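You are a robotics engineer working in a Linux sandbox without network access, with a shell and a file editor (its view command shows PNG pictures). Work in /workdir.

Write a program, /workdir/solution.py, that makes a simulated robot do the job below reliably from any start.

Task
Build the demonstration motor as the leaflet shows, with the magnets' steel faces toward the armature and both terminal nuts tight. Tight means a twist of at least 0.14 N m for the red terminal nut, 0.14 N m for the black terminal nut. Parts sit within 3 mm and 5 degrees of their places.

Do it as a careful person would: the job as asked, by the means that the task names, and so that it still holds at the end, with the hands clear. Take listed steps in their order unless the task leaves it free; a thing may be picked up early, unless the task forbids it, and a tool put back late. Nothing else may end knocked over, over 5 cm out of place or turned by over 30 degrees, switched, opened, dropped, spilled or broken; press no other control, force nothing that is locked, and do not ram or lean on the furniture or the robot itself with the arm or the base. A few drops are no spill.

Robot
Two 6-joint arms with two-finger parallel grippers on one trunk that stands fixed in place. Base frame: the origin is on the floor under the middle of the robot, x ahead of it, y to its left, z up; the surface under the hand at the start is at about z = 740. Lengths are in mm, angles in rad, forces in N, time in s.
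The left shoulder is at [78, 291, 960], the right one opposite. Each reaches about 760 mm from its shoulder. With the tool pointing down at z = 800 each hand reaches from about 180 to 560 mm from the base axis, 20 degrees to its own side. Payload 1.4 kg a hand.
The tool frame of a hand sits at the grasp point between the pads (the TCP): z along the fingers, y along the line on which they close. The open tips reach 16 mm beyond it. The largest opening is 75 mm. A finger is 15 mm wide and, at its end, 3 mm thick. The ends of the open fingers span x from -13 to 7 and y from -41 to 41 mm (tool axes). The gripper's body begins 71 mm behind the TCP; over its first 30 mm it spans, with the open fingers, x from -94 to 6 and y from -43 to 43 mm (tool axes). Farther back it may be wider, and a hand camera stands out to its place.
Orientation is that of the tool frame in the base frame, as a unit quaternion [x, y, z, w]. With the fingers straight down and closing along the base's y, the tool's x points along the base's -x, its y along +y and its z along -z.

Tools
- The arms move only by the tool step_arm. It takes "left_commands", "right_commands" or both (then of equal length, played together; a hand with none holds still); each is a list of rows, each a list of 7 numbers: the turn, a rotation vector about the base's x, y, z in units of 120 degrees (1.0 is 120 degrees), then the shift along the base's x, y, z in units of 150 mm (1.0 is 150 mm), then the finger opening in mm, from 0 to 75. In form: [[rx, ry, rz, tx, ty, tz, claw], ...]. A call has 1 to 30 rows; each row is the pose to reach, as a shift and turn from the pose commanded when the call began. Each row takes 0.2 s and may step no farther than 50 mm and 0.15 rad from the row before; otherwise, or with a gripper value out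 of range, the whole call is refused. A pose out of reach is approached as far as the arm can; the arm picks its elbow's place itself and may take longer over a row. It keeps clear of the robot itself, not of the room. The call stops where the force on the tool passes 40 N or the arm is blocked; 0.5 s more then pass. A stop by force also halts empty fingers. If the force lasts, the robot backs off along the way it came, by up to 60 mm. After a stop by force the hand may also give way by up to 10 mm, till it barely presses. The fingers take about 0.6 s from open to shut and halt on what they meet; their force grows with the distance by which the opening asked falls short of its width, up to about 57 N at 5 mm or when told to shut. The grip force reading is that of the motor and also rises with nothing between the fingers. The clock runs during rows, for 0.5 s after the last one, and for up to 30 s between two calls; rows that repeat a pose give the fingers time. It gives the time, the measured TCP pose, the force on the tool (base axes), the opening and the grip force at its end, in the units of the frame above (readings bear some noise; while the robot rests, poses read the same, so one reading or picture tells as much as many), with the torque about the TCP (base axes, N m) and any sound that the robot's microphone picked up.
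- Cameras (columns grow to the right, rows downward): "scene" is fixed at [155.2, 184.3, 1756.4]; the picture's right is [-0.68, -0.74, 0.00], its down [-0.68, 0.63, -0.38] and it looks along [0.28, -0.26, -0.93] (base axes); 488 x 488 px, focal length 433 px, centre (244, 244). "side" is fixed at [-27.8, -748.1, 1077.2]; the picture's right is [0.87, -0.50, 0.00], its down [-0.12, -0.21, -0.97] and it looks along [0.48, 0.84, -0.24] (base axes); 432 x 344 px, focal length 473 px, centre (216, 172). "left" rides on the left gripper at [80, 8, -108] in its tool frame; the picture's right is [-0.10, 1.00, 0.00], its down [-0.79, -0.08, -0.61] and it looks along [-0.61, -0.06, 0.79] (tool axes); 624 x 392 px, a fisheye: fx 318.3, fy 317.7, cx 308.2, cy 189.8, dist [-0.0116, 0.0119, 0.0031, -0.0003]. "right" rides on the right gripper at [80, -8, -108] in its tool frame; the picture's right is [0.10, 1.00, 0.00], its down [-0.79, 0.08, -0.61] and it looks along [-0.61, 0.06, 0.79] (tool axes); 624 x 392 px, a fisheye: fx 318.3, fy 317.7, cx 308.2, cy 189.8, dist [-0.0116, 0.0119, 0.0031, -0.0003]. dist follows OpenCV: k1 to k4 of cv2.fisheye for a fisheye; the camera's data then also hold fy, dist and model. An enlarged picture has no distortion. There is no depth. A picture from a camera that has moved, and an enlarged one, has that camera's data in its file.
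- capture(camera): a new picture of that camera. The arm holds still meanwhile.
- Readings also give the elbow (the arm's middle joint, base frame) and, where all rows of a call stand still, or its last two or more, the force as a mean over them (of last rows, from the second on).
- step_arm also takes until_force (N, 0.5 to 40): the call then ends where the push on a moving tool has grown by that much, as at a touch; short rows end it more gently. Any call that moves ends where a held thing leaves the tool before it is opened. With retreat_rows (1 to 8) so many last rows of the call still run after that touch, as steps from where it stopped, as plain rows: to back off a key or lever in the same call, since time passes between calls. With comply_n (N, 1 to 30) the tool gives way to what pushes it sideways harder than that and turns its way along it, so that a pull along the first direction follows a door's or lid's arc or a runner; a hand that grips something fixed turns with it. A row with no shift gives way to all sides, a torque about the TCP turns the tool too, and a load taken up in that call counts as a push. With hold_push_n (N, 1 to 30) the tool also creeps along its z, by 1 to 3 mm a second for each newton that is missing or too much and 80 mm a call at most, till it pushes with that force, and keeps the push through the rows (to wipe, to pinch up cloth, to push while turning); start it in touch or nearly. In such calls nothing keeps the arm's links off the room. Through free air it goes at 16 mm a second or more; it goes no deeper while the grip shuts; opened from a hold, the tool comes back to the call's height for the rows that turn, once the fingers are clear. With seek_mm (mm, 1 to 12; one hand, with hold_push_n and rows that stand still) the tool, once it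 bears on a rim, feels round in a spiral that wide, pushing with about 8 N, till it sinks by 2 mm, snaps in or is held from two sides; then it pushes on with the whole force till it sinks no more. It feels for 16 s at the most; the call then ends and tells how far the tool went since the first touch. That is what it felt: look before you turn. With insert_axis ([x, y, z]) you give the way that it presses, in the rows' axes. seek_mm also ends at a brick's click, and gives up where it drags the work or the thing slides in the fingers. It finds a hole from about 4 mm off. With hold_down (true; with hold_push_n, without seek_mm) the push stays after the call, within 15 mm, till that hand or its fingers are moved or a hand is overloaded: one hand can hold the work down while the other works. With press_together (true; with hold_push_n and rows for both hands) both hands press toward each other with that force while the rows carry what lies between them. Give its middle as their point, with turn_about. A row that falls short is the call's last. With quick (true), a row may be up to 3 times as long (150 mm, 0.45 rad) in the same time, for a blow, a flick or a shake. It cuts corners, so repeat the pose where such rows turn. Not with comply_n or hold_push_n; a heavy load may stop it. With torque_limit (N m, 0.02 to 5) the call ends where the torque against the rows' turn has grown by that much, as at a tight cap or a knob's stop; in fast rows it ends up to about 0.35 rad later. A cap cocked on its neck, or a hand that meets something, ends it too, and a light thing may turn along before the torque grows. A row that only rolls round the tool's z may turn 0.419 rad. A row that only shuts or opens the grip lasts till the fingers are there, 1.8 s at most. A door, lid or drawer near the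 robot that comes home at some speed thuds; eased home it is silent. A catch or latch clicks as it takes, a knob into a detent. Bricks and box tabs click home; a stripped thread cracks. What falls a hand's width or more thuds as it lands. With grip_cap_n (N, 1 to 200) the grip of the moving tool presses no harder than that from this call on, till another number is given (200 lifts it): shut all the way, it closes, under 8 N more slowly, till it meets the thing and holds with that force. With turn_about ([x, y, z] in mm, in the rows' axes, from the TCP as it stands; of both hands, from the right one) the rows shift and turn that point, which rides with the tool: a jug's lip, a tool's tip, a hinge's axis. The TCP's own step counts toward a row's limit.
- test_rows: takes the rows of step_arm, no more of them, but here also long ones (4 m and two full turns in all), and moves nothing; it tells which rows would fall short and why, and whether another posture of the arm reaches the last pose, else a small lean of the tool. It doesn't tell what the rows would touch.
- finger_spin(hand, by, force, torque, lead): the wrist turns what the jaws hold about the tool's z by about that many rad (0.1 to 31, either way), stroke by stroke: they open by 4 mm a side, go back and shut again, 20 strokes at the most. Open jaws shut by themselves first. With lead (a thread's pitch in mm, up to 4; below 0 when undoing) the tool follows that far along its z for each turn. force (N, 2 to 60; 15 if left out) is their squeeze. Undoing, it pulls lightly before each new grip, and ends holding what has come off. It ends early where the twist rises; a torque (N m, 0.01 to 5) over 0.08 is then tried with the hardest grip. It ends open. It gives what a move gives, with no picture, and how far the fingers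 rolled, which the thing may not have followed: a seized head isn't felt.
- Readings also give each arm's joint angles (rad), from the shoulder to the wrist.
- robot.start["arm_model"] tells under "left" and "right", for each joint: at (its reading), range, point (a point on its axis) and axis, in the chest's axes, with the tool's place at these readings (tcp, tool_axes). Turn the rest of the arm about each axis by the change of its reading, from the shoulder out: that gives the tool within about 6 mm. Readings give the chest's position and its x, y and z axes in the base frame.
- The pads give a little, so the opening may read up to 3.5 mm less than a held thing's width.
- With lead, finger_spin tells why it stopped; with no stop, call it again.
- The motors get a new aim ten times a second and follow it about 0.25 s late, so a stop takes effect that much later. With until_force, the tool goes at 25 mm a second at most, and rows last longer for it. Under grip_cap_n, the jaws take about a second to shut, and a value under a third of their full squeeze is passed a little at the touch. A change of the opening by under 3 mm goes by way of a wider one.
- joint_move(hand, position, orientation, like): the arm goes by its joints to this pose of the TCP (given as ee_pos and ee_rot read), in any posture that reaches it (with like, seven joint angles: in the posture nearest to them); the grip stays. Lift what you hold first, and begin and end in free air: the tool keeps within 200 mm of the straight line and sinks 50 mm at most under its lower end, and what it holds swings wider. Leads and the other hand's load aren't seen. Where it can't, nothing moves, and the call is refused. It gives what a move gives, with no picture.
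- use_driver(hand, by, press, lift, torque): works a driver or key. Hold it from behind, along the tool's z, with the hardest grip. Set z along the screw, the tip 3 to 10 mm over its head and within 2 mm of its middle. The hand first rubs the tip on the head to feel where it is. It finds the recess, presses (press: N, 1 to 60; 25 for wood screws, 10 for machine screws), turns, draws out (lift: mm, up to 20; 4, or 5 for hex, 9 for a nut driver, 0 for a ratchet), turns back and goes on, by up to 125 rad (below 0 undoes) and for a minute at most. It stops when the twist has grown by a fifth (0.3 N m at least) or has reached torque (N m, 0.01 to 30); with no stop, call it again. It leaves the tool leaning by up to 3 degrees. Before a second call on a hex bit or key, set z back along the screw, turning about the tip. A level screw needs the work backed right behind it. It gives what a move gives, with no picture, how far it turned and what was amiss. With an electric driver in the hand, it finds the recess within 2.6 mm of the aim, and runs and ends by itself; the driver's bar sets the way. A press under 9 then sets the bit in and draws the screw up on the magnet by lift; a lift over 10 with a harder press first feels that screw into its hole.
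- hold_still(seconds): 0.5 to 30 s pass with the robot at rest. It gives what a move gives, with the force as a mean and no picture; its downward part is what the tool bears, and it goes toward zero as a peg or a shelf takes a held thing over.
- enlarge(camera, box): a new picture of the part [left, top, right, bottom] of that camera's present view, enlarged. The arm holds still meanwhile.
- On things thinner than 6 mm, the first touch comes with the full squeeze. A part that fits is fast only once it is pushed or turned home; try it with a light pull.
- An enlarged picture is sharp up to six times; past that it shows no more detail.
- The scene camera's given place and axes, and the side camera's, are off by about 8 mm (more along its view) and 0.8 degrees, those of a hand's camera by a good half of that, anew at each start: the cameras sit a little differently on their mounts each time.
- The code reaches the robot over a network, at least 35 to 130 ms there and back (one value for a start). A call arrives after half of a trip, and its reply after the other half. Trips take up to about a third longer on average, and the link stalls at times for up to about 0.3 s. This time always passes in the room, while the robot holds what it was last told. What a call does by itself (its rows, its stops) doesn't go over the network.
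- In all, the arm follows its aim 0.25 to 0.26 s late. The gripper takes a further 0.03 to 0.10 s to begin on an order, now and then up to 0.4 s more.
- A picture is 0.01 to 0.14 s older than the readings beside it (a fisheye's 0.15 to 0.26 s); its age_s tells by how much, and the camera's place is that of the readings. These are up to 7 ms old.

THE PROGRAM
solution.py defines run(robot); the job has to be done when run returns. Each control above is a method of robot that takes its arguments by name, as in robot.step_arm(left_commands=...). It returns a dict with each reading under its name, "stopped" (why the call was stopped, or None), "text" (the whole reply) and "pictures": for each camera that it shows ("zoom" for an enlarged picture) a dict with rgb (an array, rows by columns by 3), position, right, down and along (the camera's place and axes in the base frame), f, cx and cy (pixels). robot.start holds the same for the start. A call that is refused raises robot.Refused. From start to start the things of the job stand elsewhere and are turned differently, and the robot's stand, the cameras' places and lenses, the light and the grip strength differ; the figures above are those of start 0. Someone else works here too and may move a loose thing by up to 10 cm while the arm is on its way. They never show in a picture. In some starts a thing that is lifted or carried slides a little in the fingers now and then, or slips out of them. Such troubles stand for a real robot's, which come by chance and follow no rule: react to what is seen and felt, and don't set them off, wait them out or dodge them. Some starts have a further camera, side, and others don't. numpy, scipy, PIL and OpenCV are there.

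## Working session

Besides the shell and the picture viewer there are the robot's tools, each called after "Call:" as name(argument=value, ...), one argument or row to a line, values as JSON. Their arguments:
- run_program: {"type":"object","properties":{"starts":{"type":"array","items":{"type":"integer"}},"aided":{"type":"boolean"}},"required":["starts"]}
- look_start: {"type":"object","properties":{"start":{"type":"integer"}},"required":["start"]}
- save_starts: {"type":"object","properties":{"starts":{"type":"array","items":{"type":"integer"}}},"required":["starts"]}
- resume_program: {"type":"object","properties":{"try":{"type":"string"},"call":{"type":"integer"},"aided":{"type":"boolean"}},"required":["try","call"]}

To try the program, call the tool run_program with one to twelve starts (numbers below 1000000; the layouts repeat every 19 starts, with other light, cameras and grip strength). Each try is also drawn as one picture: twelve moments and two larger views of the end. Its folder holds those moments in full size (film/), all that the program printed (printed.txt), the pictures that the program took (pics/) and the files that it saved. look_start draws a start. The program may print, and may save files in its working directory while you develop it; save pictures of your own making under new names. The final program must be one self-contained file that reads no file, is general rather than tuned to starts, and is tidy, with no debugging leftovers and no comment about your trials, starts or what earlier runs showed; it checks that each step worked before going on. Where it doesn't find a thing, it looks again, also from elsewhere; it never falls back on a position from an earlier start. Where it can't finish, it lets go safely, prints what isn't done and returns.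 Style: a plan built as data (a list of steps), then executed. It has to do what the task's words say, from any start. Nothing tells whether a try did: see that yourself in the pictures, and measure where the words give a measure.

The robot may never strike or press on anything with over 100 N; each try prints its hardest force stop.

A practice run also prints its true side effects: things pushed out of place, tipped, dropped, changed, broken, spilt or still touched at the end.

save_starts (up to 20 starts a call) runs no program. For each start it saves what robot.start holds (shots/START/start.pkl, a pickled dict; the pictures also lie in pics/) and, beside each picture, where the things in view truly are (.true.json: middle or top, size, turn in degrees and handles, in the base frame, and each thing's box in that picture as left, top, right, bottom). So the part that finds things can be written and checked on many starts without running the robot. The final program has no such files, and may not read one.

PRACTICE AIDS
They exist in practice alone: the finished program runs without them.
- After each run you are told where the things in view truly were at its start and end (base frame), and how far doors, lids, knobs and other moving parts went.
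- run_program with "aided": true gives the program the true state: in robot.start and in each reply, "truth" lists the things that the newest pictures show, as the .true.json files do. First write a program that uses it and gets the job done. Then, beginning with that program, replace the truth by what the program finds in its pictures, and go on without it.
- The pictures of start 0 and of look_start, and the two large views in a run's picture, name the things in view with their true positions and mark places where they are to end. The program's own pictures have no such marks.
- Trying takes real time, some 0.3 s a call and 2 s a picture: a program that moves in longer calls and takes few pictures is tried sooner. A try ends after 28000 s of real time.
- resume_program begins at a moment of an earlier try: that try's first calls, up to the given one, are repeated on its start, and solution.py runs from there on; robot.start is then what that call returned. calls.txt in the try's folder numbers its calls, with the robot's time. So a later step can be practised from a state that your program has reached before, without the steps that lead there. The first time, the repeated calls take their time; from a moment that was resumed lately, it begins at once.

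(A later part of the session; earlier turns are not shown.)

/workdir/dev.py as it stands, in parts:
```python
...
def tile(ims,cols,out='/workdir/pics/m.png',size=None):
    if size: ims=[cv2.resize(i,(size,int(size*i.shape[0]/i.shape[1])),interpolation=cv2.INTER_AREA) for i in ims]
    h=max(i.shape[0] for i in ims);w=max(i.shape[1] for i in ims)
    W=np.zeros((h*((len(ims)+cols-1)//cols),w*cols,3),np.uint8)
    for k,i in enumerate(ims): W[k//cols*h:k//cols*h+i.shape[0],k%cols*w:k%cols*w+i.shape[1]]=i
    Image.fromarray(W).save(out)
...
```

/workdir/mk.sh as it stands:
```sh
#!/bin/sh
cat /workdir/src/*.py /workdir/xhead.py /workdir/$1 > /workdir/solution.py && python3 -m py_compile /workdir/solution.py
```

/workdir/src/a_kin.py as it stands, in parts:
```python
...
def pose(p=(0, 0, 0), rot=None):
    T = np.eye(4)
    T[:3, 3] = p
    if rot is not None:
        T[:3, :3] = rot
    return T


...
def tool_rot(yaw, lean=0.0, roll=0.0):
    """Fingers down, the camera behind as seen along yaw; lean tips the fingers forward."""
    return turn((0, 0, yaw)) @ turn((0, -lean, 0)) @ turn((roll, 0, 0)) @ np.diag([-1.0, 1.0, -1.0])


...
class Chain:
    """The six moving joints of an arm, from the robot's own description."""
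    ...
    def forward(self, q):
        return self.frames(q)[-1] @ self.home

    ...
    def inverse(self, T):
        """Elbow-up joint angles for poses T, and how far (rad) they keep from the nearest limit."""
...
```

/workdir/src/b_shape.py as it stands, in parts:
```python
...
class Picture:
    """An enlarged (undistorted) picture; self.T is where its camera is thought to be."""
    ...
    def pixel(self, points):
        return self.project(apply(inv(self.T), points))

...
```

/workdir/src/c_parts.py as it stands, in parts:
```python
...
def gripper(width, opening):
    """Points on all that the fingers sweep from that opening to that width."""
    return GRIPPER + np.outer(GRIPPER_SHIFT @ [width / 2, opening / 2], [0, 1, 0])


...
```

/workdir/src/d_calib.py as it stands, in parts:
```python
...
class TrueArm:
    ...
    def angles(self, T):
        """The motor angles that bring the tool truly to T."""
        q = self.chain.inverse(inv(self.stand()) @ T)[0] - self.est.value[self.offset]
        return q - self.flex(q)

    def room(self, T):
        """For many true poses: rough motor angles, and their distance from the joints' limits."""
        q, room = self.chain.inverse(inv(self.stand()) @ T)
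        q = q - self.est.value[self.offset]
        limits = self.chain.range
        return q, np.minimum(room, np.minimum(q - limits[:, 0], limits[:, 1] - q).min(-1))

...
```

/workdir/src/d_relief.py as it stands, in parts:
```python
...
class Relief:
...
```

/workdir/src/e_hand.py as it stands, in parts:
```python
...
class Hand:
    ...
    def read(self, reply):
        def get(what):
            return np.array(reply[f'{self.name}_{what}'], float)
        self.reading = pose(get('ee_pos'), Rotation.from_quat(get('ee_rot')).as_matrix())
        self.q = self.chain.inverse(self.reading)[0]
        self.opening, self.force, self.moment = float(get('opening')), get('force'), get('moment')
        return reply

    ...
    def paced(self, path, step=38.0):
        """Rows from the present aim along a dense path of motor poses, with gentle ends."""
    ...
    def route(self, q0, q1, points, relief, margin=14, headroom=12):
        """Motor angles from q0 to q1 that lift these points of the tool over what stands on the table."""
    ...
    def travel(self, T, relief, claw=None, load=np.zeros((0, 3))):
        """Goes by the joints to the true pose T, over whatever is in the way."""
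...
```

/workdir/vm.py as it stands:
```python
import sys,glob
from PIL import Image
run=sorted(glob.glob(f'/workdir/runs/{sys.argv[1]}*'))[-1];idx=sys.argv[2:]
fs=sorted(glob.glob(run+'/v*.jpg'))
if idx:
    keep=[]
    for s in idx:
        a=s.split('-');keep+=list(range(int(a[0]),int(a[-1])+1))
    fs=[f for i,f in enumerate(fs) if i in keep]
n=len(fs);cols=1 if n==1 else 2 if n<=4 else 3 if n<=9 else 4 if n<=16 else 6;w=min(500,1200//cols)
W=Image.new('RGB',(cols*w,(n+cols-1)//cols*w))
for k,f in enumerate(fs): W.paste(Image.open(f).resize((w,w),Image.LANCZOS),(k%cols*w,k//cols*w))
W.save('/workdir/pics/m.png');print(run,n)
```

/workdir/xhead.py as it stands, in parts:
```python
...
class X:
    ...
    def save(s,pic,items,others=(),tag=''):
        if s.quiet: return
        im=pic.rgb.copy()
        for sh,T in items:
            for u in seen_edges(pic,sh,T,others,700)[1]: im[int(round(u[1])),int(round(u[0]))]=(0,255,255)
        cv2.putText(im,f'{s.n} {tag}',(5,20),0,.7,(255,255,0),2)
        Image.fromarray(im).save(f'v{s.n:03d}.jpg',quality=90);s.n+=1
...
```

```bash
cd /workdir; cut -c1-230 runs/016_start7/printed.txt
```

```text
0 op 19.0 q 1.841 0.314 Mz 0.0 0.01 [428.7, 31.6, 794.6] [-2.6, 1.0, 0.0]  []
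1 op 18.9 q 1.84 0.314 Mz 0.04 0.02 [427.8, 31.5, 795.1] [-2.0, -0.1, 0.9]  []
     [([404.0, -14.0, 760.0], 5.0), ([434.0, 35.0, 783.0], -94.0)]
2 op 18.9 q 1.84 0.314 Mz -0.03 0.05 [427.0, 31.4, 795.0] [2.0, -2.2, -0.1]  []
3 op 18.9 q 1.843 0.318 Mz 0.03 0.03 [426.4, 31.9, 794.0] [0.1, 0.6, 0.2]  []
     [([403.0, -14.0, 760.0], 5.0), ([433.0, 35.0, 783.0], 85.0)]
4 op 19.0 q 1.838 0.312 Mz 0.01 0.02 [426.0, 33.4, 794.2] [-1.5, 1.6, -0.9]  []
5 op 18.9 q 1.836 0.311 Mz -0.02 0.0 [427.9, 32.2, 795.8] [-1.9, 0.6, -0.2]  []
     [([403.0, -13.0, 760.0], 6.0), ([432.0, 36.0, 783.0], -96.0)]
6 op 19.0 q 1.843 0.318 Mz 0.0 0.03 [426.0, 32.6, 793.4] [0.8, 0.7, 0.7]  []
7 op 18.9 q 1.84 0.311 Mz 0.0 0.01 [426.7, 33.1, 792.2] [-4.7, 1.9, -0.6]  []
     [([403.0, -13.0, 760.0], 6.0), ([432.0, 36.0, 782.0], 85.0)]
8 op 18.7 q 1.836 0.314 Mz -0.02 0.03 [425.8, 33.2, 793.8] [-3.7, 1.1, -0.1]  []
9 op 18.9 q 1.836 0.312 Mz -0.04 0.03 [425.8, 33.0, 793.5] [-2.2, 2.1, 1.1]  []
     [([403.0, -13.0, 760.0], 6.0), ([432.0, 37.0, 782.0], -96.0)]
10 op 18.7 q 1.838 0.312 Mz 0.03 0.03 [426.2, 33.4, 794.3] [0.9, -1.0, 0.5]  []
11 op 18.8 q 1.836 0.314 Mz 0.01 0.02 [425.3, 33.9, 792.6] [-2.6, 0.3, -0.2]  []
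     [([403.0, -13.0, 760.0], 6.0), ([431.0, 37.0, 781.0], 85.0)]
12 op 18.9 q 1.84 0.314 Mz -0.04 0.02 [425.0, 33.7, 792.5] [-2.7, 0.9, 0.0]  []
13 op 18.8 q 1.84 0.312 Mz 0.03 0.02 [424.7, 34.7, 792.3] [-2.6, -0.3, 0.0]  []
     [([402.0, -12.0, 760.0], 6.0), ([431.0, 37.0, 781.0], -96.0)]
14 op 18.8 q 1.836 0.318 Mz 0.02 0.02 [425.2, 34.3, 793.5] [-2.9, 1.2, 0.3]  []
15 op 18.8 q 1.838 0.314 Mz 0.05 0.02 [424.7, 34.2, 792.3] [-2.5, 1.3, -0.4]  []
     [([402.0, -12.0, 760.0], 6.0), ([431.0, 37.0, 781.0], 87.0)]
16 op 18.8 q 1.84 0.316 Mz 0.01 0.04 [424.3, 34.4, 791.8] [-2.8, -0.1, -0.2]  []
17 op 18.9 q 1.838 0.311 Mz -0.01 0.07 [425.7, 35.3, 791.1] [-6.1, 3.6, 0.2]  []
     [([402.0, -12.0, 760.0], 6.0), ([431.0, 38.0, 780.0], -93.0)]
18 op 18.8 q 1.838 0.314 Mz 0.01 0.02 [423.9, 34.6, 791.8] [-3.8, 1.6, 0.1]  []
19 op 18.9 q 1.84 0.312 Mz 0.03 0.05 [423.8, 34.6, 791.9] [-4.1, 3.0, -0.3]  []
     [([402.0, -12.0, 760.0], 6.0), ([431.0, 38.0, 780.0], 90.0)]
20 op 19.3 q 1.836 0.311 Mz 0.01 0.03 [425.4, 34.5, 792.1] [-2.6, 2.7, -0.7]  []
21 op 19.4 q 1.836 0.316 Mz -0.03 0.0 [425.7, 33.5, 791.6] [-3.1, 1.3, 0.1]  []
     [([402.0, -12.0, 760.0], 6.0), ([431.0, 38.0, 779.0], -80.0)]
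22 op 19.4 q 1.833 0.309 Mz -0.04 -0.03 [424.9, 33.9, 791.7] [-3.1, 2.4, 0.3]  []
23 op 19.4 q 1.834 0.314 Mz 0.0 0.04 [425.3, 34.4, 792.3] [-2.6, 1.7, -0.9]  []
     [([402.0, -12.0, 760.0], 6.0), ([431.0, 38.0, 779.0], 104.0)]
24 op 19.3 q 1.836 0.915 Mz -0.03 -0.07 [428.9, 29.7, 792.2] [2.0, 0.3, 0.7] stopped in row 6 (left hand): the torque grew by the amount asked; the commanded pose is now the measured one ['stopped in row 6 (left hand): the torque 
     [([403.0, -12.0, 760.0], 5.0), ([433.0, 37.0, 779.0], 63.0)]
25 op 18.8 q 1.826 0.333 Mz 0.02 0.16 [423.2, 33.7, 790.2] [-1.4, 0.6, -0.6]  []
     [([404.0, -12.0, 760.0], 5.0), ([433.0, 37.0, 779.0], 61.0)]
26 op 18.6 q 1.829 1.604 Mz 0.03 -0.02 [427.2, 20.8, 791.5] [2.4, -0.9, 1.5] stopped in row 3 (left hand): the torque grew by the amount asked; the commanded pose is now the measured one ['stopped in row 3 (left hand): the torque 
     [([404.0, -11.0, 760.0], 6.0), ([433.0, 38.0, 779.0], 59.0)]
27 op 17.2 q 1.866 1.203 Mz 0.0 0.0 [410.6, 22.0, 792.5] [2.5, -1.0, -0.3] stopped in row 4 (left hand): the held thing left the tool; the commanded pose is now the measured one ['stopped in row 4 (left hand): the held thing left 
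     [([404.0, -10.0, 760.0], 6.0), ([433.0, 39.0, 779.0], 59.0)]
```

```bash
cd /workdir; ls runs/016_start7/v*; python3 vm.py 016 0 6 11-15
```

```text
runs/016_start7/v001.jpg
runs/016_start7/v003.jpg
runs/016_start7/v005.jpg
runs/016_start7/v007.jpg
runs/016_start7/v009.jpg
runs/016_start7/v011.jpg
runs/016_start7/v013.jpg
runs/016_start7/v015.jpg
runs/016_start7/v017.jpg
runs/016_start7/v019.jpg
runs/016_start7/v021.jpg
runs/016_start7/v023.jpg
runs/016_start7/v024.jpg
runs/016_start7/v025.jpg
runs/016_start7/v026.jpg
runs/016_start7/v027.jpg
/workdir/runs/016_start7 7
```

View /workdir/pics/m.png

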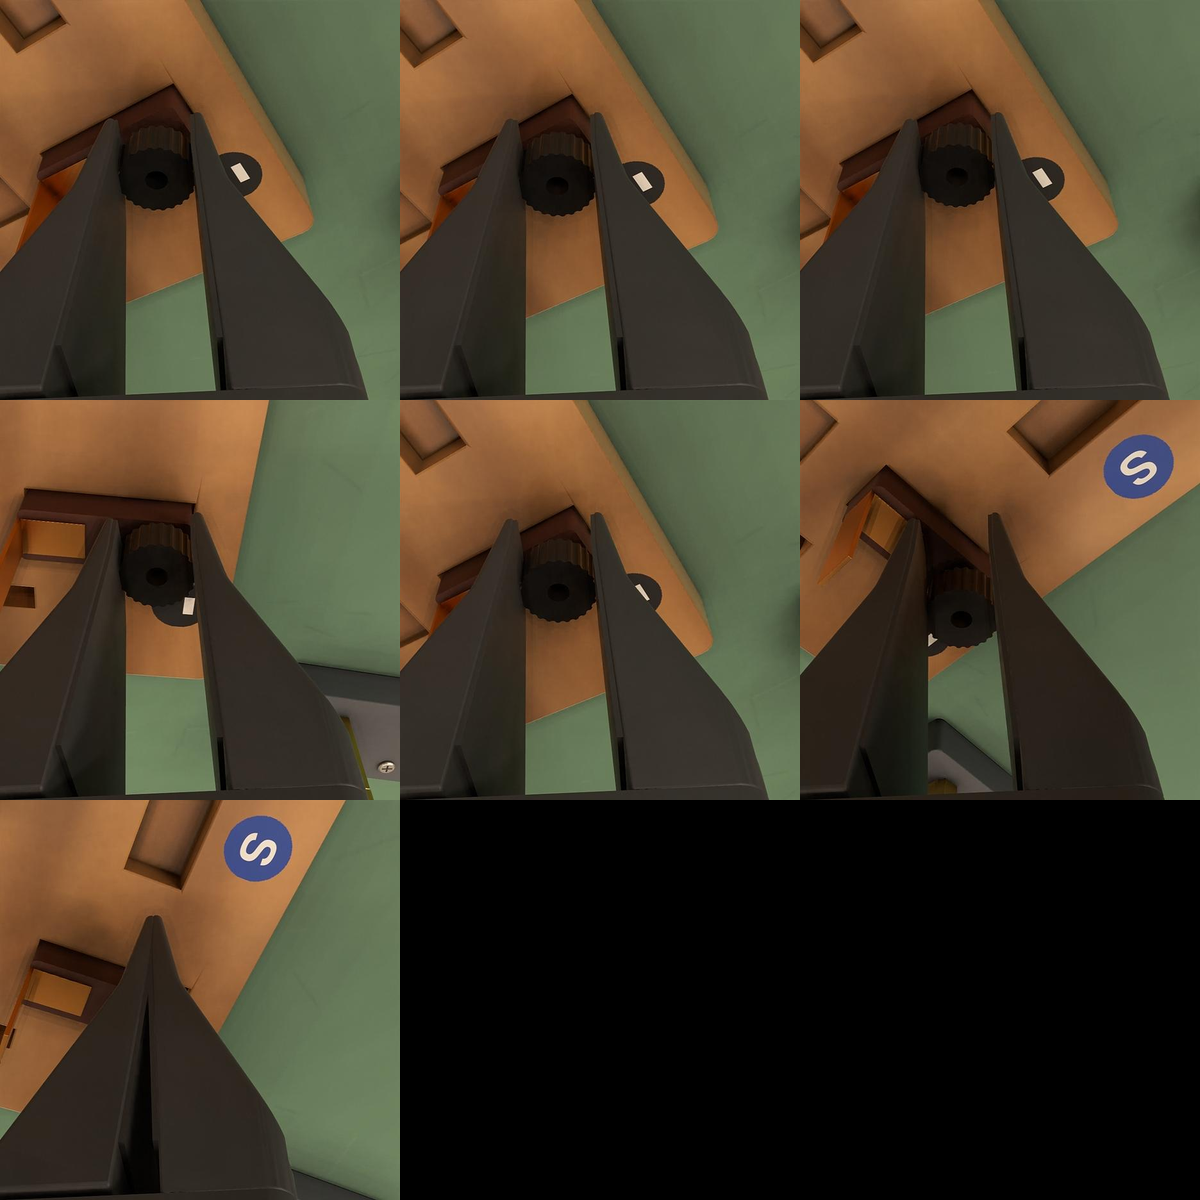

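```bash
cd /workdir; cat > solution.py <<'E'
import numpy as np
from scipy.spatial.transform import Rotation as R
from PIL import Image
np.set_printoptions(precision=2,suppress=True,linewidth=170)
def tr(r):
    return [(t['centre'],t['yaw']) for t in r.get('truth',[]) if 'black' in t['name'] or 'base' in t['name']]
def extra(r): return [l[:70] for l in r['text'].split('\n') if not l.startswith(('right_','chest','truth','right j','left','time'))]
def run(robot):
    r=robot.start
    z=R.from_quat(r['left_ee_rot']).as_matrix()[:,2]
    def rows(angles,claws,d=np.zeros(3)): return [[*map(float,z*a/np.radians(120)),*map(float,d/150),float(c)] for a,c in zip(angles,claws)]
    at=0.;q0=r['left_joint angles'][6];n=0
    def pic():
        nonlocal n
        p=robot.enlarge(camera='left',box=[220,100,420,300]);print('    ',tr(p))
        Image.fromarray(p['pictures']['zoom']['rgb']).save(f'v{n:03d}.jpg');n+=1
    r=robot.step_arm(left_commands=rows([0,0],[18,18],np.array([2,-2,0])),grip_cap_n=20)
    for k in range(40):
        b=-0.9-at
        r=robot.step_arm(left_commands=rows([0,b/4,b/2,b*.75,b,b,b],[27]*6+[0]));at=-0.9
        home=np.array(r['left_ee_pos'])
        r=robot.step_arm(left_commands=rows(list(np.arange(1,9)*.2)+[1.6],[0]*9),torque_limit=0.1)
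        st=r['stopped'];qb=r['left_joint angles'][6]
        at=(q0-qb) if st else .7
        if st or k%6==0: print(k,r['time'],'op',r['left_opening'],'q',qb,'Mz',r['left_moment'][2],r['left_ee_pos'],st or '')
        if st and k>10: break
    pic()
    for rep in range(2):
        b=-0.5-at
        r=robot.step_arm(left_commands=rows([0],[28]))
        r=robot.step_arm(left_commands=rows([b/4,b/2,b*.75,b,b,b,b],[28]*6+[0],home-r['left_ee_pos']),grip_cap_n=200);at=-.5
        r=robot.step_arm(left_commands=rows([0]*3,[0]*3))
        print('gripped',r['left_opening'],r['left_grasp_force'],r['left_ee_pos'],r['left_moment'],r['left_joint angles'][6]);pic()
        for k in range(8 if rep==0 else 14):
            r=robot.step_arm(left_commands=rows([.02,.04,.04,.04],[0]*4));at+=.04
            print(k,'cmd',round(q0-at,3),'q',r['left_joint angles'][6],'M',r['left_moment'],'F',r['left_mean force'],r['left_ee_pos'],r['left_opening'],extra(r))
            if k%4==3: pic()
            if r['stopped']: break
        pic()
E
```

```text
(no output)
```

Call:
resume_program(
  try="014_start7",
  call=438,
  aided=true,
)

```text
start 7: the program ran to its end; ended at 1228 s after 89 calls; force stops 0; side effects: dm nut1 is still touched; picture: runs/017_start7/film.png
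truly, at the start (base frame, mm): motor base middle [398.0, -11.0, 760.0], turned 4.0 degrees; armature middle [640.0, 165.0, 774.0], turned -90.0 degrees; bearing post middle [520.0, 180.0, 771.0], turned -90.0 degrees; red field magnet middle [508.0, -272.0, 770.0], turned -46.0 degrees; brush holder middle [618.0, -187.0, 762.0], turned -8.0 degrees; bearing post middle [520.0, 120.0, 771.0], turned -90.0 degrees; blue field magnet middle [396.0, -314.0, 770.0], turned -153.0 degrees; brush holder middle [559.0, -122.0, 762.0], turned 11.0 degrees; red terminal nut middle [551.0, -209.0, 747.0], turned 174.0 degrees; black terminal nut middle [474.0, -136.0, 747.0], turned -135.0 degrees
truly, at the end (base frame, mm): motor base middle [400.0, -19.0, 762.0], turned -6.0 degrees; armature middle [640.0, 165.0, 774.0], turned -90.0 degrees; bearing post middle [337.0, -12.0, 778.0], turned 174.0 degrees; red field magnet middle [375.0, -48.0, 784.0], turned -6.0 degrees; brush holder middle [618.0, -187.0, 762.0], turned -8.0 degrees; bearing post middle [520.0, 120.0, 771.0], turned -90.0 degrees; blue field magnet middle [396.0, -314.0, 770.0], turned -153.0 degrees; brush holder middle [437.0, 9.0, 782.0], turned 174.0 degrees; red terminal nut middle [551.0, -209.0, 747.0], turned 174.0 degrees; black terminal nut middle [439.0, 23.0, 780.0], turned 36.0 degrees; leaflet middle [845.0, -71.0, 873.0], turned -90.0 degrees
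11] F [-4.97, 2.21, 0.22] [434.0, 29.4, 796.0] 18.6 []
2 cmd 1.331 q 1.354 M [0.13, 0.3, 0.12] F [-2.06, 0.98, 0.08] [434.2, 29.1, 796.7] 18.6 []
3 cmd 1.291 q 1.326 M [0.09, 0.06, 0.14] F [0.33, -0.53, 0.69] [433.9, 28.9, 796.2] 18.6 []
     [([404.0, -13.0, 760.0], 5.0), ([434.0, 36.0, 779.0], 71.0)]
4 cmd 1.251 q 1.281 M [-0.17, -0.13, 0.2] F [-3.45, 1.94, -0.07] [433.5, 28.8, 796.0] 18.6 []
5 cmd 1.211 q 1.248 M [0.15, 0.11, 0.17] F [-2.47, -0.09, 0.02] [433.6, 29.1, 795.9] 18.6 []
6 cmd 1.171 q 1.206 M [0.0, 0.12, 0.18] F [-2.41, 0.58, 0.12] [433.6, 28.9, 795.8] 18.6 []
7 cmd 1.131 q 1.176 M [0.05, 0.15, 0.15] F [-3.14, 1.37, 0.04] [433.0, 28.3, 795.9] 18.5 []
     [([405.0, -13.0, 760.0], 4.0), ([435.0, 36.0, 779.0], 63.0)]
     [([405.0, -13.0, 760.0], 4.0), ([435.0, 36.0, 779.0], 63.0)]
gripped 18.3 54.2 [435.0, 29.2, 790.8] [-0.2, 0.02, -0.02] 1.449
     [([405.0, -12.0, 761.0], 5.0), ([435.0, 36.0, 779.0], 63.0)]
0 cmd 1.411 q 1.438 M [-0.09, -0.04, 0.19] F [-2.11, 0.56, 0.1] [434.9, 29.4, 790.8] 18.3 []
1 cmd 1.371 q 1.408 M [0.01, 0.06, 0.18] F [-0.13, -0.75, 0.15] [435.6, 28.9, 790.8] 18.3 []
2 cmd 1.331 q 1.363 M [-0.22, -0.13, 0.22] F [-0.68, -0.61, 0.02] [437.7, 28.7, 790.3] 18.3 []
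3 cmd 1.291 q 1.332 M [0.1, 0.18, 0.14] F [1.39, -1.87, 0.24] [437.8, 27.7, 790.8] 18.3 []
     [([407.0, -13.0, 761.0], 2.0), ([439.0, 35.0, 779.0], 57.0)]
4 cmd 1.251 q 1.297 M [0.29, 0.31, 0.21] F [-1.25, -0.81, 0.41] [437.9, 26.9, 791.3] 18.3 []
5 cmd 1.211 q 1.26 M [0.1, 0.19, 0.22] F [-1.68, -0.5, 0.07] [437.5, 26.6, 791.3] 18.3 []
6 cmd 1.171 q 1.225 M [0.22, 0.12, 0.29] F [-0.21, -1.72, 0.02] [437.5, 25.6, 791.0] 18.3 []
7 cmd 1.131 q 1.19 M [0.12, 0.15, 0.24] F [0.28, -1.77, 0.03] [437.9, 25.1, 790.9] 18.9 []
     [([406.0, -15.0, 761.0], 0.0), ([441.0, 31.0, 779.0], 49.0)]
8 cmd 1.091 q 1.152 M [0.27, 0.24, 0.27] F [-0.14, -1.79, 0.29] [438.2, 24.0, 791.2] 18.9 []
9 cmd 1.051 q 1.121 M [0.12, 0.23, 0.27] F [1.69, -2.73, -0.07] [437.7, 23.1, 791.0] 18.9 []
10 cmd 1.011 q 1.075 M [0.26, 0.2, 0.23] F [-1.12, -1.04, 0.02] [437.2, 23.6, 791.2] 18.9 []
11 cmd 0.971 q 1.042 M [0.27, 0.38, 0.29] F [-0.05, -2.0, 0.01] [437.0, 22.2, 791.4] 18.9 []
     [([403.0, -17.0, 761.0], -3.0), ([440.0, 27.0, 780.0], 40.0)]
12 cmd 0.931 q 1.005 M [0.28, 0.26, 0.27] F [1.44, -3.61, 0.33] [435.8, 19.8, 791.8] 18.9 []
13 cmd 0.891 q 0.967 M [0.24, 0.27, 0.28] F [-2.52, -1.07, 0.2] [435.6, 19.6, 792.3] 18.9 []
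     [([400.0, -19.0, 762.0], -6.0), ([439.0, 23.0, 780.0], 36.0)]
```

```bash
cd /workdir; cut -c1-200 runs/017_start7/printed.txt
```

```text
0 1030.9 op 19.1 q 0.314 Mz 0.03 [429.3, 31.5, 796.9] 
6 1069.4 op 18.9 q 0.316 Mz -0.03 [427.5, 31.3, 797.2] 
12 1108.5 op 18.9 q 0.314 Mz 0.03 [426.6, 31.4, 793.8] 
18 1150.0 op 18.8 q 0.312 Mz 0.02 [427.5, 33.4, 794.2] 
24 1188.3 op 19.1 q 1.646 Mz -0.08 [433.6, 26.6, 795.8] stopped in row 3 (left hand): the torque grew by the amount asked; the commanded pose is now the measured one
     [([404.0, -13.0, 760.0], 5.0), ([433.0, 36.0, 779.0], 78.0)]
gripped 18.6 54.3 [434.3, 29.4, 796.3] [0.14, 0.14, -0.01] 1.454
     [([404.0, -13.0, 760.0], 5.0), ([434.0, 36.0, 779.0], 78.0)]
0 cmd 1.411 q 1.436 M [0.12, 0.32, 0.08] F [-1.64, -0.08, 0.09] [433.5, 28.9, 796.1] 18.6 []
1 cmd 1.371 q 1.389 M [-0.21, -0.25, 0.11] F [-4.97, 2.21, 0.22] [434.0, 29.4, 796.0] 18.6 []
2 cmd 1.331 q 1.354 M [0.13, 0.3, 0.12] F [-2.06, 0.98, 0.08] [434.2, 29.1, 796.7] 18.6 []
3 cmd 1.291 q 1.326 M [0.09, 0.06, 0.14] F [0.33, -0.53, 0.69] [433.9, 28.9, 796.2] 18.6 []
     [([404.0, -13.0, 760.0], 5.0), ([434.0, 36.0, 779.0], 71.0)]
4 cmd 1.251 q 1.281 M [-0.17, -0.13, 0.2] F [-3.45, 1.94, -0.07] [433.5, 28.8, 796.0] 18.6 []
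5 cmd 1.211 q 1.248 M [0.15, 0.11, 0.17] F [-2.47, -0.09, 0.02] [433.6, 29.1, 795.9] 18.6 []
6 cmd 1.171 q 1.206 M [0.0, 0.12, 0.18] F [-2.41, 0.58, 0.12] [433.6, 28.9, 795.8] 18.6 []
7 cmd 1.131 q 1.176 M [0.05, 0.15, 0.15] F [-3.14, 1.37, 0.04] [433.0, 28.3, 795.9] 18.5 []
     [([405.0, -13.0, 760.0], 4.0), ([435.0, 36.0, 779.0], 63.0)]
     [([405.0, -13.0, 760.0], 4.0), ([435.0, 36.0, 779.0], 63.0)]
gripped 18.3 54.2 [435.0, 29.2, 790.8] [-0.2, 0.02, -0.02] 1.449
     [([405.0, -12.0, 761.0], 5.0), ([435.0, 36.0, 779.0], 63.0)]
0 cmd 1.411 q 1.438 M [-0.09, -0.04, 0.19] F [-2.11, 0.56, 0.1] [434.9, 29.4, 790.8] 18.3 []
1 cmd 1.371 q 1.408 M [0.01, 0.06, 0.18] F [-0.13, -0.75, 0.15] [435.6, 28.9, 790.8] 18.3 []
2 cmd 1.331 q 1.363 M [-0.22, -0.13, 0.22] F [-0.68, -0.61, 0.02] [437.7, 28.7, 790.3] 18.3 []
3 cmd 1.291 q 1.332 M [0.1, 0.18, 0.14] F [1.39, -1.87, 0.24] [437.8, 27.7, 790.8] 18.3 []
     [([407.0, -13.0, 761.0], 2.0), ([439.0, 35.0, 779.0], 57.0)]
4 cmd 1.251 q 1.297 M [0.29, 0.31, 0.21] F [-1.25, -0.81, 0.41] [437.9, 26.9, 791.3] 18.3 []
5 cmd 1.211 q 1.26 M [0.1, 0.19, 0.22] F [-1.68, -0.5, 0.07] [437.5, 26.6, 791.3] 18.3 []
6 cmd 1.171 q 1.225 M [0.22, 0.12, 0.29] F [-0.21, -1.72, 0.02] [437.5, 25.6, 791.0] 18.3 []
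7 cmd 1.131 q 1.19 M [0.12, 0.15, 0.24] F [0.28, -1.77, 0.03] [437.9, 25.1, 790.9] 18.9 []
     [([406.0, -15.0, 761.0], 0.0), ([441.0, 31.0, 779.0], 49.0)]
8 cmd 1.091 q 1.152 M [0.27, 0.24, 0.27] F [-0.14, -1.79, 0.29] [438.2, 24.0, 791.2] 18.9 []
9 cmd 1.051 q 1.121 M [0.12, 0.23, 0.27] F [1.69, -2.73, -0.07] [437.7, 23.1, 791.0] 18.9 []
10 cmd 1.011 q 1.075 M [0.26, 0.2, 0.23] F [-1.12, -1.04, 0.02] [437.2, 23.6, 791.2] 18.9 []
11 cmd 0.971 q 1.042 M [0.27, 0.38, 0.29] F [-0.05, -2.0, 0.01] [437.0, 22.2, 791.4] 18.9 []
     [([403.0, -17.0, 761.0], -3.0), ([440.0, 27.0, 780.0], 40.0)]
12 cmd 0.931 q 1.005 M [0.28, 0.26, 0.27] F [1.44, -3.61, 0.33] [435.8, 19.8, 791.8] 18.9 []
13 cmd 0.891 q 0.967 M [0.24, 0.27, 0.28] F [-2.52, -1.07, 0.2] [435.6, 19.6, 792.3] 18.9 []
     [([400.0, -19.0, 762.0], -6.0), ([439.0, 23.0, 780.0], 36.0)]
```

```bash
cd /workdir
python3 - <<'E'
import pickle,numpy as np,glob
np.set_printoptions(precision=2,suppress=True)
for n in sorted(int(d.split('/')[-1]) for d in glob.glob('shots/*')):
    s=pickle.load(open(f'shots/{n}/start.pkl','rb'));p=s['pictures']['scene']
    print(n,np.array(p['position']).round(),np.array(p['along']),p['rgb'].shape[:2],round(p['f']),'side' in s['pictures'],np.array(s['chest position']).round(),np.array(s['left_ee_pos']).round(),np.array(s['right_ee_pos']).round())
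E
```

```text
0 [ 155.  184. 1756.] [ 0.28 -0.26 -0.93] (488, 488) 433 True [  0.  -0. 960.] [299. 146. 963.] [ 316. -109.  988.]
1 [ 234. -262. 1808.] [ 0.19  0.23 -0.96] (488, 488) 551 True [  0.   0. 960.] [279. 440. 962.] [ 243. -484.  963.]
2 [ 159.  265. 2092.] [ 0.23 -0.25 -0.94] (488, 488) 670 True [ -0.  -0. 960.] [287. 426. 986.] [ 323. -227. 1008.]
3 [ 493. -375. 1788.] [-0.02  0.22 -0.97] (488, 488) 494 True [ -0.  -0. 960.] [307. 371. 961.] [ 315. -316. 1030.]
4 [ 491. -166. 1826.] [-0.01  0.14 -0.99] (488, 488) 507 True [ -0.  -0. 960.] [ 284.  433. 1018.] [ 331. -215.  963.]
5 [ 629. -277. 1694.] [-0.14  0.3  -0.94] (488, 488) 443 True [ -0.   0. 960.] [321.  88. 963.] [ 333. -212.  963.]
6 [ 108.  227. 2106.] [ 0.27 -0.24 -0.93] (488, 488) 670 True [  0.   0. 960.] [305. 389. 960.] [ 348. -364.  963.]
7 [  92.   -9. 1824.] [ 0.32  0.05 -0.95] (488, 488) 456 True [  0.   0. 960.] [288. 422. 961.] [ 281. -572.  963.]
8 [ 247.  103. 1839.] [ 0.16 -0.13 -0.98] (488, 488) 578 True [ -0.  -0. 960.] [266. 461. 962.] [ 258. -467.  994.]
9 [ 272. -242. 1818.] [ 0.24  0.13 -0.96] (488, 488) 495 True [  0.   0. 960.] [299. 395. 961.] [ 288. -270.  963.]
10 [  78.  -75. 2146.] [ 0.25  0.07 -0.96] (488, 488) 528 True [  0.  -0. 960.] [274. 452. 961.] [ 351. -179.  962.]
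11 [  90.  308. 2133.] [ 0.32 -0.18 -0.93] (488, 488) 665 True [ -0.   0. 960.] [254. 478. 962.] [321. -97. 963.]
12 [ 505.  -36. 2194.] [-0.06 -0.07 -1.  ] (488, 488) 670 True [ -0.   0. 960.] [298. 403. 960.] [ 328. -266.  963.]
13 [ 312.   68. 1856.] [ 0.19 -0.04 -0.98] (488, 488) 644 True [ -0.   0. 960.] [274. 448. 988.] [ 340. -200.  963.]
14 [ 222. -112. 1815.] [ 0.28  0.16 -0.95] (488, 488) 636 True [ -0.   0. 960.] [ 258.   91. 1012.] [ 257. -473.  986.]
15 [ 219.   95. 1836.] [ 0.12 -0.11 -0.99] (488, 488) 411 True [  0.   0. 960.] [ 254.  475. 1022.] [ 270. -451. 1000.]
16 [ 603. -256. 1711.] [-0.13  0.24 -0.96] (488, 488) 521 True [  0.   0. 960.] [320.  95. 963.] [ 321. -231. 1009.]
17 [ 272.  154. 1834.] [ 0.17 -0.14 -0.98] (488, 488) 572 True [  0.   0. 960.] [274. 447. 961.] [ 247. -482.  962.]
18 [ 564. -101. 1749.] [-0.1   0.06 -0.99] (488, 488) 446 True [  0.   0. 960.] [310. 128. 986.] [ 307. -130.  963.]
```

```bash
cd /workdir; cat > /tmp/r.py <<'E'
exec(open('/workdir/dev.py').read())
ims=[]
for n in (0,3,5,7,10,12,15,16,18):
    s=pickle.load(open(f'/workdir/shots/{n}/start.pkl','rb'));p=Picture(s['pictures']['scene'])
    Y,X=np.meshgrid(np.arange(1000,-1000,-5.),np.arange(1200,-100,-5.))
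    uv=p.pixel(np.stack([X,Y,X*0+740],-1).reshape(-1,3)).reshape(*X.shape,2).astype(np.float32)
    im=cv2.remap(p.rgb,uv,None,cv2.INTER_LINEAR)
    for y in (520,-520): cv2.circle(im,(int((1000-y)/5),int((1200-200)/5)),3,(255,255,0),-1)
    cv2.putText(im,str(n),(3,15),0,.5,(255,255,0));ims.append(im)
tile(ims,3)
E
python3 /tmp/r.py
```

```text
(no output)
```

View /workdir/pics/m.png

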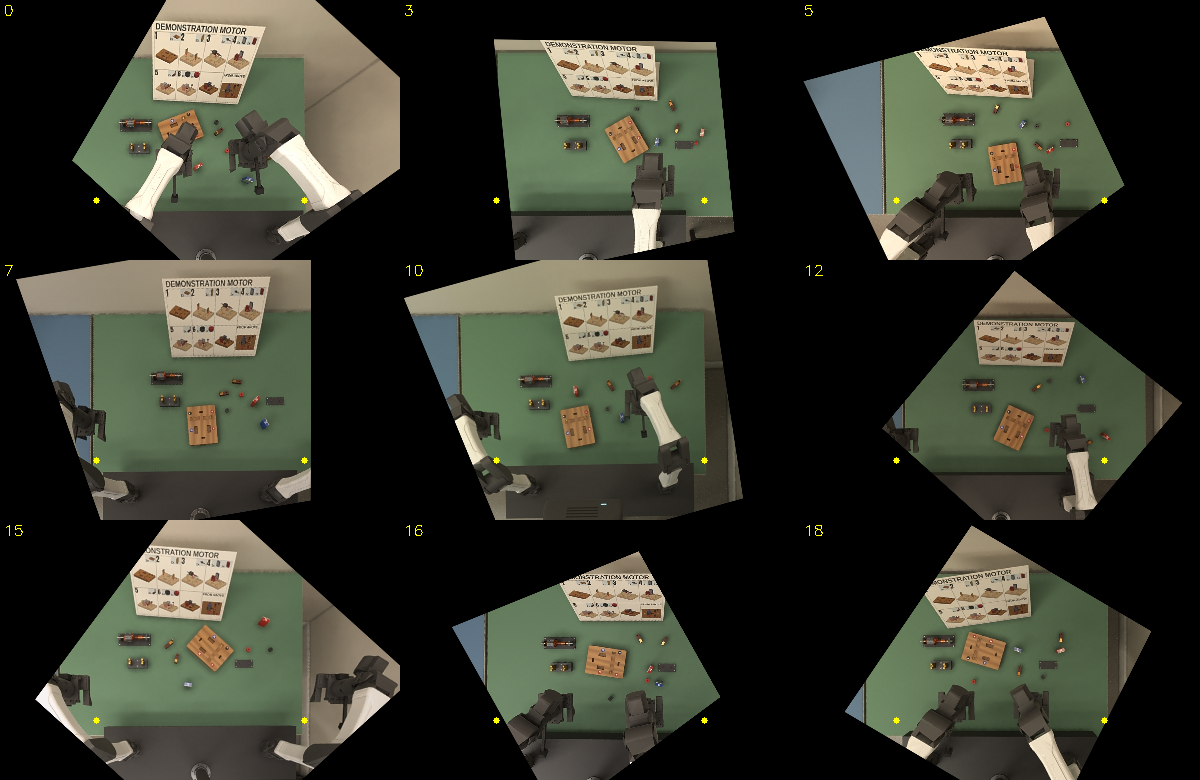

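```bash
cd /workdir; cat > /tmp/r.py <<'E'
exec(open('/workdir/dev.py').read())
s=pickle.load(open(f'/workdir/shots/0/start.pkl','rb'))
c=Chain(s['arm_model']['right'],np.array(s['chest position']));print(c.range,c.foot,c.links,c.tool_offset,c.shoulder_out,c.crook)
for lean in (0,.3,.6,1.0):
  for z in (850,900,950,1000,1050,1100):
    ok=[r for r in range(0,600,10) if c.inverse(pose(c.foot*[1,1,0]+[r,0,z],tool_rot(0,lean)))[1]>.08]
    if ok: print(lean,z,ok[0],ok[-1],c.inverse(pose(c.foot*[1,1,0]+[ok[0],0,z],tool_rot(0,lean)))[0])
print([k for k in s.keys()])
E
python3 /tmp/r.py
```

```text
[[-2.58  3.02]
 [-1.54  2.06]
 [ 0.03  3.05]
 [-1.54  1.54]
 [ 0.03  3.11]
 [-2.06  2.06]] [  60.  -300.1  959.9] [np.float64(264.0135791962223), np.float64(252.28081575894737), np.float64(74.01472757824719)] [ -44.02   -0.07 -166.28] 20.002498537565145 0.240239234303393
0 850 0 460 [-0.   -1.04  2.86  1.32  1.57 -0.  ]
0 900 10 440 [-0.   -0.96  2.66  1.45  1.57 -0.  ]
0 950 60 390 [-0.   -0.68  2.39  1.43  1.57 -0.  ]
0 1000 140 310 [-0.   -0.33  2.02  1.45  1.57 -0.  ]
0.3 850 20 530 [-0.01 -1.44  2.85  1.43  1.57 -0.  ]
0.3 900 30 520 [-0.   -1.25  2.66  1.44  1.57 -0.  ]
0.3 950 50 490 [-0.   -1.05  2.45  1.45  1.57 -0.  ]
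0.3 1000 90 460 [-0.   -0.81  2.21  1.44  1.57 -0.  ]
0.3 1050 150 410 [-0.   -0.51  1.9   1.45  1.57 -0.  ]
0.6 850 100 590 [-0.   -1.42  2.94  1.02  1.57 -0.  ]
0.6 900 80 590 [-0.   -1.41  2.72  1.23  1.57 -0.  ]
0.6 950 60 570 [-0.03 -1.35  2.5   1.4   1.56 -0.02]
0.6 1000 70 550 [-0.01 -1.17  2.29  1.42  1.57 -0.  ]
0.6 1050 90 510 [-0.   -0.98  2.07  1.45  1.57 -0.  ]
0.6 1100 140 470 [-0.   -0.71  1.82  1.43  1.57 -0.  ]
1.0 850 290 590 [-0.   -0.24  2.96 -0.58  1.57 -0.  ]
1.0 900 180 590 [-0.   -1.42  2.96  0.61  1.57 -0.  ]
1.0 950 160 590 [-0.   -1.42  2.75  0.82  1.57 -0.  ]
1.0 1000 120 590 [-0.02 -1.44  2.5   1.09  1.56 -0.01]
1.0 1050 120 590 [-0.02 -1.28  2.29  1.14  1.56 -0.01]
1.0 1100 120 590 [-0.02 -1.13  2.06  1.21  1.56 -0.01]
['stopped', 'text', 'time', 'left_ee_pos', 'left_ee_rot', 'left_force', 'left_moment', 'left_opening', 'left_grasp_force', 'left_joint angles', 'left_elbow', 'right_ee_pos', 'right_ee_rot', 'right_force', 'right_moment', 'right_opening', 'right_grasp_force', 'right_joint angles', 'right_elbow', 'chest position', 'chest axes', 'pictures', 'arm_model']
```

```bash
cd /workdir; cat > x7.py <<'E'
def run(robot):
    x=X(robot);rel=Relief([])
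    for h in HANDS:
        H=x.h[h];done=False
        for r in (100,120,140,160,180):
          for z,lean in ((930,0),(960,.2)):
            T=pose((H.chain.foot[0]+r*.97,H.chain.foot[1]+H.side*r*.25,z),tool_rot(H.side*1.55,0,-H.side*lean))
            path,_=H.route(H.q,H.arm.angles(T),gripper(0,75),rel)
            rows=H.paced([H.chain.forward(q) for q in path])
            t=robot.test_rows(**{f'{h}_commands':H.rows(rows,[75]*len(rows))})
            ok='every row is in reach' in t['text'];print(h,r,z,H.arm.room(T),len(rows),t['text'][:150].replace('\n',' '))
            if ok and not done and H.arm.room(T)[1]>.05: best=T;done=True
        H.travel(best,rel);print(h,H.reading[:3,3],H.aim[:3,3],H.force)
    ps=[]
    for j in range(3):
        for i in range(3):
            r=robot.enlarge(camera='scene',box=[i*162,j*162,i*162+164,j*162+164]);p=r['pictures']['zoom'];ps.append(p)
            print({k:v for k,v in p.items() if k!='rgb'},p['rgb'].shape)
    r=robot.capture(camera='scene')
    pickle.dump(dict(tiles=ps,full=r['pictures']['scene'],truth=r['truth']),open('scene.pkl','wb'))
E
./mk.sh x7.py
```

```text
(no output)
```

Call:
run_program(
  starts=[19],
  aided=true,
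)

```text
start 19: the program ran to its end; ended at 11 s after 32 calls; force stops 0; side effects: none; picture: runs/018_start19/film.png
truly, at the start (base frame, mm): motor base middle [561.0, 96.0, 760.0], turned -69.0 degrees; armature middle [590.0, 315.0, 774.0], turned -90.0 degrees; bearing post middle [470.0, 330.0, 771.0], turned -90.0 degrees; red field magnet middle [376.0, 15.0, 770.0], turned 122.0 degrees; brush holder middle [555.0, -93.0, 762.0], turned 37.0 degrees; bearing post middle [470.0, 270.0, 771.0], turned -90.0 degrees; blue field magnet middle [311.0, -224.0, 770.0], turned 67.0 degrees; brush holder middle [436.0, -347.0, 762.0], turned 60.0 degrees; red terminal nut middle [459.0, -134.0, 747.0], turned 143.0 degrees; black terminal nut middle [601.0, -83.0, 747.0], turned -3.0 degrees
truly, at the end (base frame, mm): motor base middle [561.0, 96.0, 760.0], turned -69.0 degrees; armature middle [590.0, 315.0, 774.0], turned -90.0 degrees; bearing post middle [470.0, 330.0, 771.0], turned -90.0 degrees; red field magnet middle [376.0, 15.0, 770.0], turned 122.0 degrees; brush holder middle [555.0, -93.0, 762.0], turned 37.0 degrees; bearing post middle [470.0, 270.0, 771.0], turned -90.0 degrees; blue field magnet middle [311.0, -224.0, 770.0], turned 67.0 degrees; brush holder middle [436.0, -347.0, 762.0], turned 60.0 degrees; red terminal nut middle [459.0, -134.0, 747.0], turned 143.0 degrees; black terminal nut middle [601.0, -83.0, 747.0], turned -3.0 degrees

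right 160 960 (array([-0.6 , -0.54,  2.31,  1.2 ,  1.45,  0.96]), np.float64(0.33311163318495285)) 14 every row is in reach
right 180 930 (array([-0.47, -0.27,  2.26,  1.16,  1.57,  1.08]), np.float64(0.3800773504314059)) 14 every row is in reach
right 180 960 (array([-0.56, -0.46,  2.27,  1.16,  1.46,  1.  ]), np.float64(0.3775082510879637)) 14 every row is in reach
right [ 178.3 -328.8  932.5] [ 177.27 -330.52  930.44] [ 0.1 -0.3 -0.4]
{'position': array([ 667.4, -168.2, 1737.6]), 'right': array([0.63, 0.78, 0.  ]), 'down': array([ 0.73, -0.58, -0.36]), 'along': array([-0.28,  0.23, -0.93]), 'f': 1535.7, 'cx': 726.0, 'cy': 726.0, 'age_s': 0.095} (488, 488, 3)
{'position': array([ 667.4, -168.2, 1737.6]), 'right': array([0.63, 0.78, 0.  ]), 'down': array([ 0.73, -0.58, -0.36]), 'along': array([-0.28,  0.23, -0.93]), 'f': 1535.7, 'cx': 244.0, 'cy': 726.0, 'age_s': 0.108} (488, 488, 3)
{'position': array([ 667.4, -168.2, 1737.6]), 'right': array([0.63, 0.78, 0.  ]), 'down': array([ 0.73, -0.58, -0.36]), 'along': array([-0.28,  0.23, -0.93]), 'f': 1535.7, 'cx': -238.0, 'cy': 726.0, 'age_s': 0.098} (488, 488, 3)
{'position': array([ 667.4, -168.2, 1737.6]), 'right': array([0.63, 0.78, 0.  ]), 'down': array([ 0.73, -0.58, -0.36]), 'along': array([-0.28,  0.23, -0.93]), 'f': 1535.7, 'cx': 726.0, 'cy': 244.0, 'age_s': 0.08} (488, 488, 3)
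{'position': array([ 667.4, -168.2, 1737.6]), 'right': array([0.63, 0.78, 0.  ]), 'down': array([ 0.73, -0.58, -0.36]), 'along': array([-0.28,  0.23, -0.93]), 'f': 1535.7, 'cx': 244.0, 'cy': 244.0, 'age_s': 0.103} (488, 488, 3)
{'position': array([ 667.4, -168.2, 1737.6]), 'right': array([0.63, 0.78, 0.  ]), 'down': array([ 0.73, -0.58, -0.36]), 'along': array([-0.28,  0.23, -0.93]), 'f': 1535.7, 'cx': -238.0, 'cy': 244.0, 'age_s': 0.093} (488, 488, 3)
{'position': array([ 667.4, -168.2, 1737.6]), 'right': array([0.63, 0.78, 0.  ]), 'down': array([ 0.73, -0.58, -0.36]), 'along': array([-0.28,  0.23, -0.93]), 'f': 1535.7, 'cx': 726.0, 'cy': -238.0, 'age_s': 0.082} (488, 488, 3)
{'position': array([ 667.4, -168.2, 1737.6]), 'right': array([0.63, 0.78, 0.  ]), 'down': array([ 0.73, -0.58, -0.36]), 'along': array([-0.28,  0.23, -0.93]), 'f': 1535.7, 'cx': 244.0, 'cy': -238.0, 'age_s': 0.095} (488, 488, 3)
{'position': array([ 667.4, -168.2, 1737.6]), 'right': array([0.63, 0.78, 0.  ]), 'down': array([ 0.73, -0.58, -0.36]), 'along': array([-0.28,  0.23, -0.93]), 'f': 1535.7, 'cx': -238.0, 'cy': -238.0, 'age_s': 0.095} (488, 488, 3)
```

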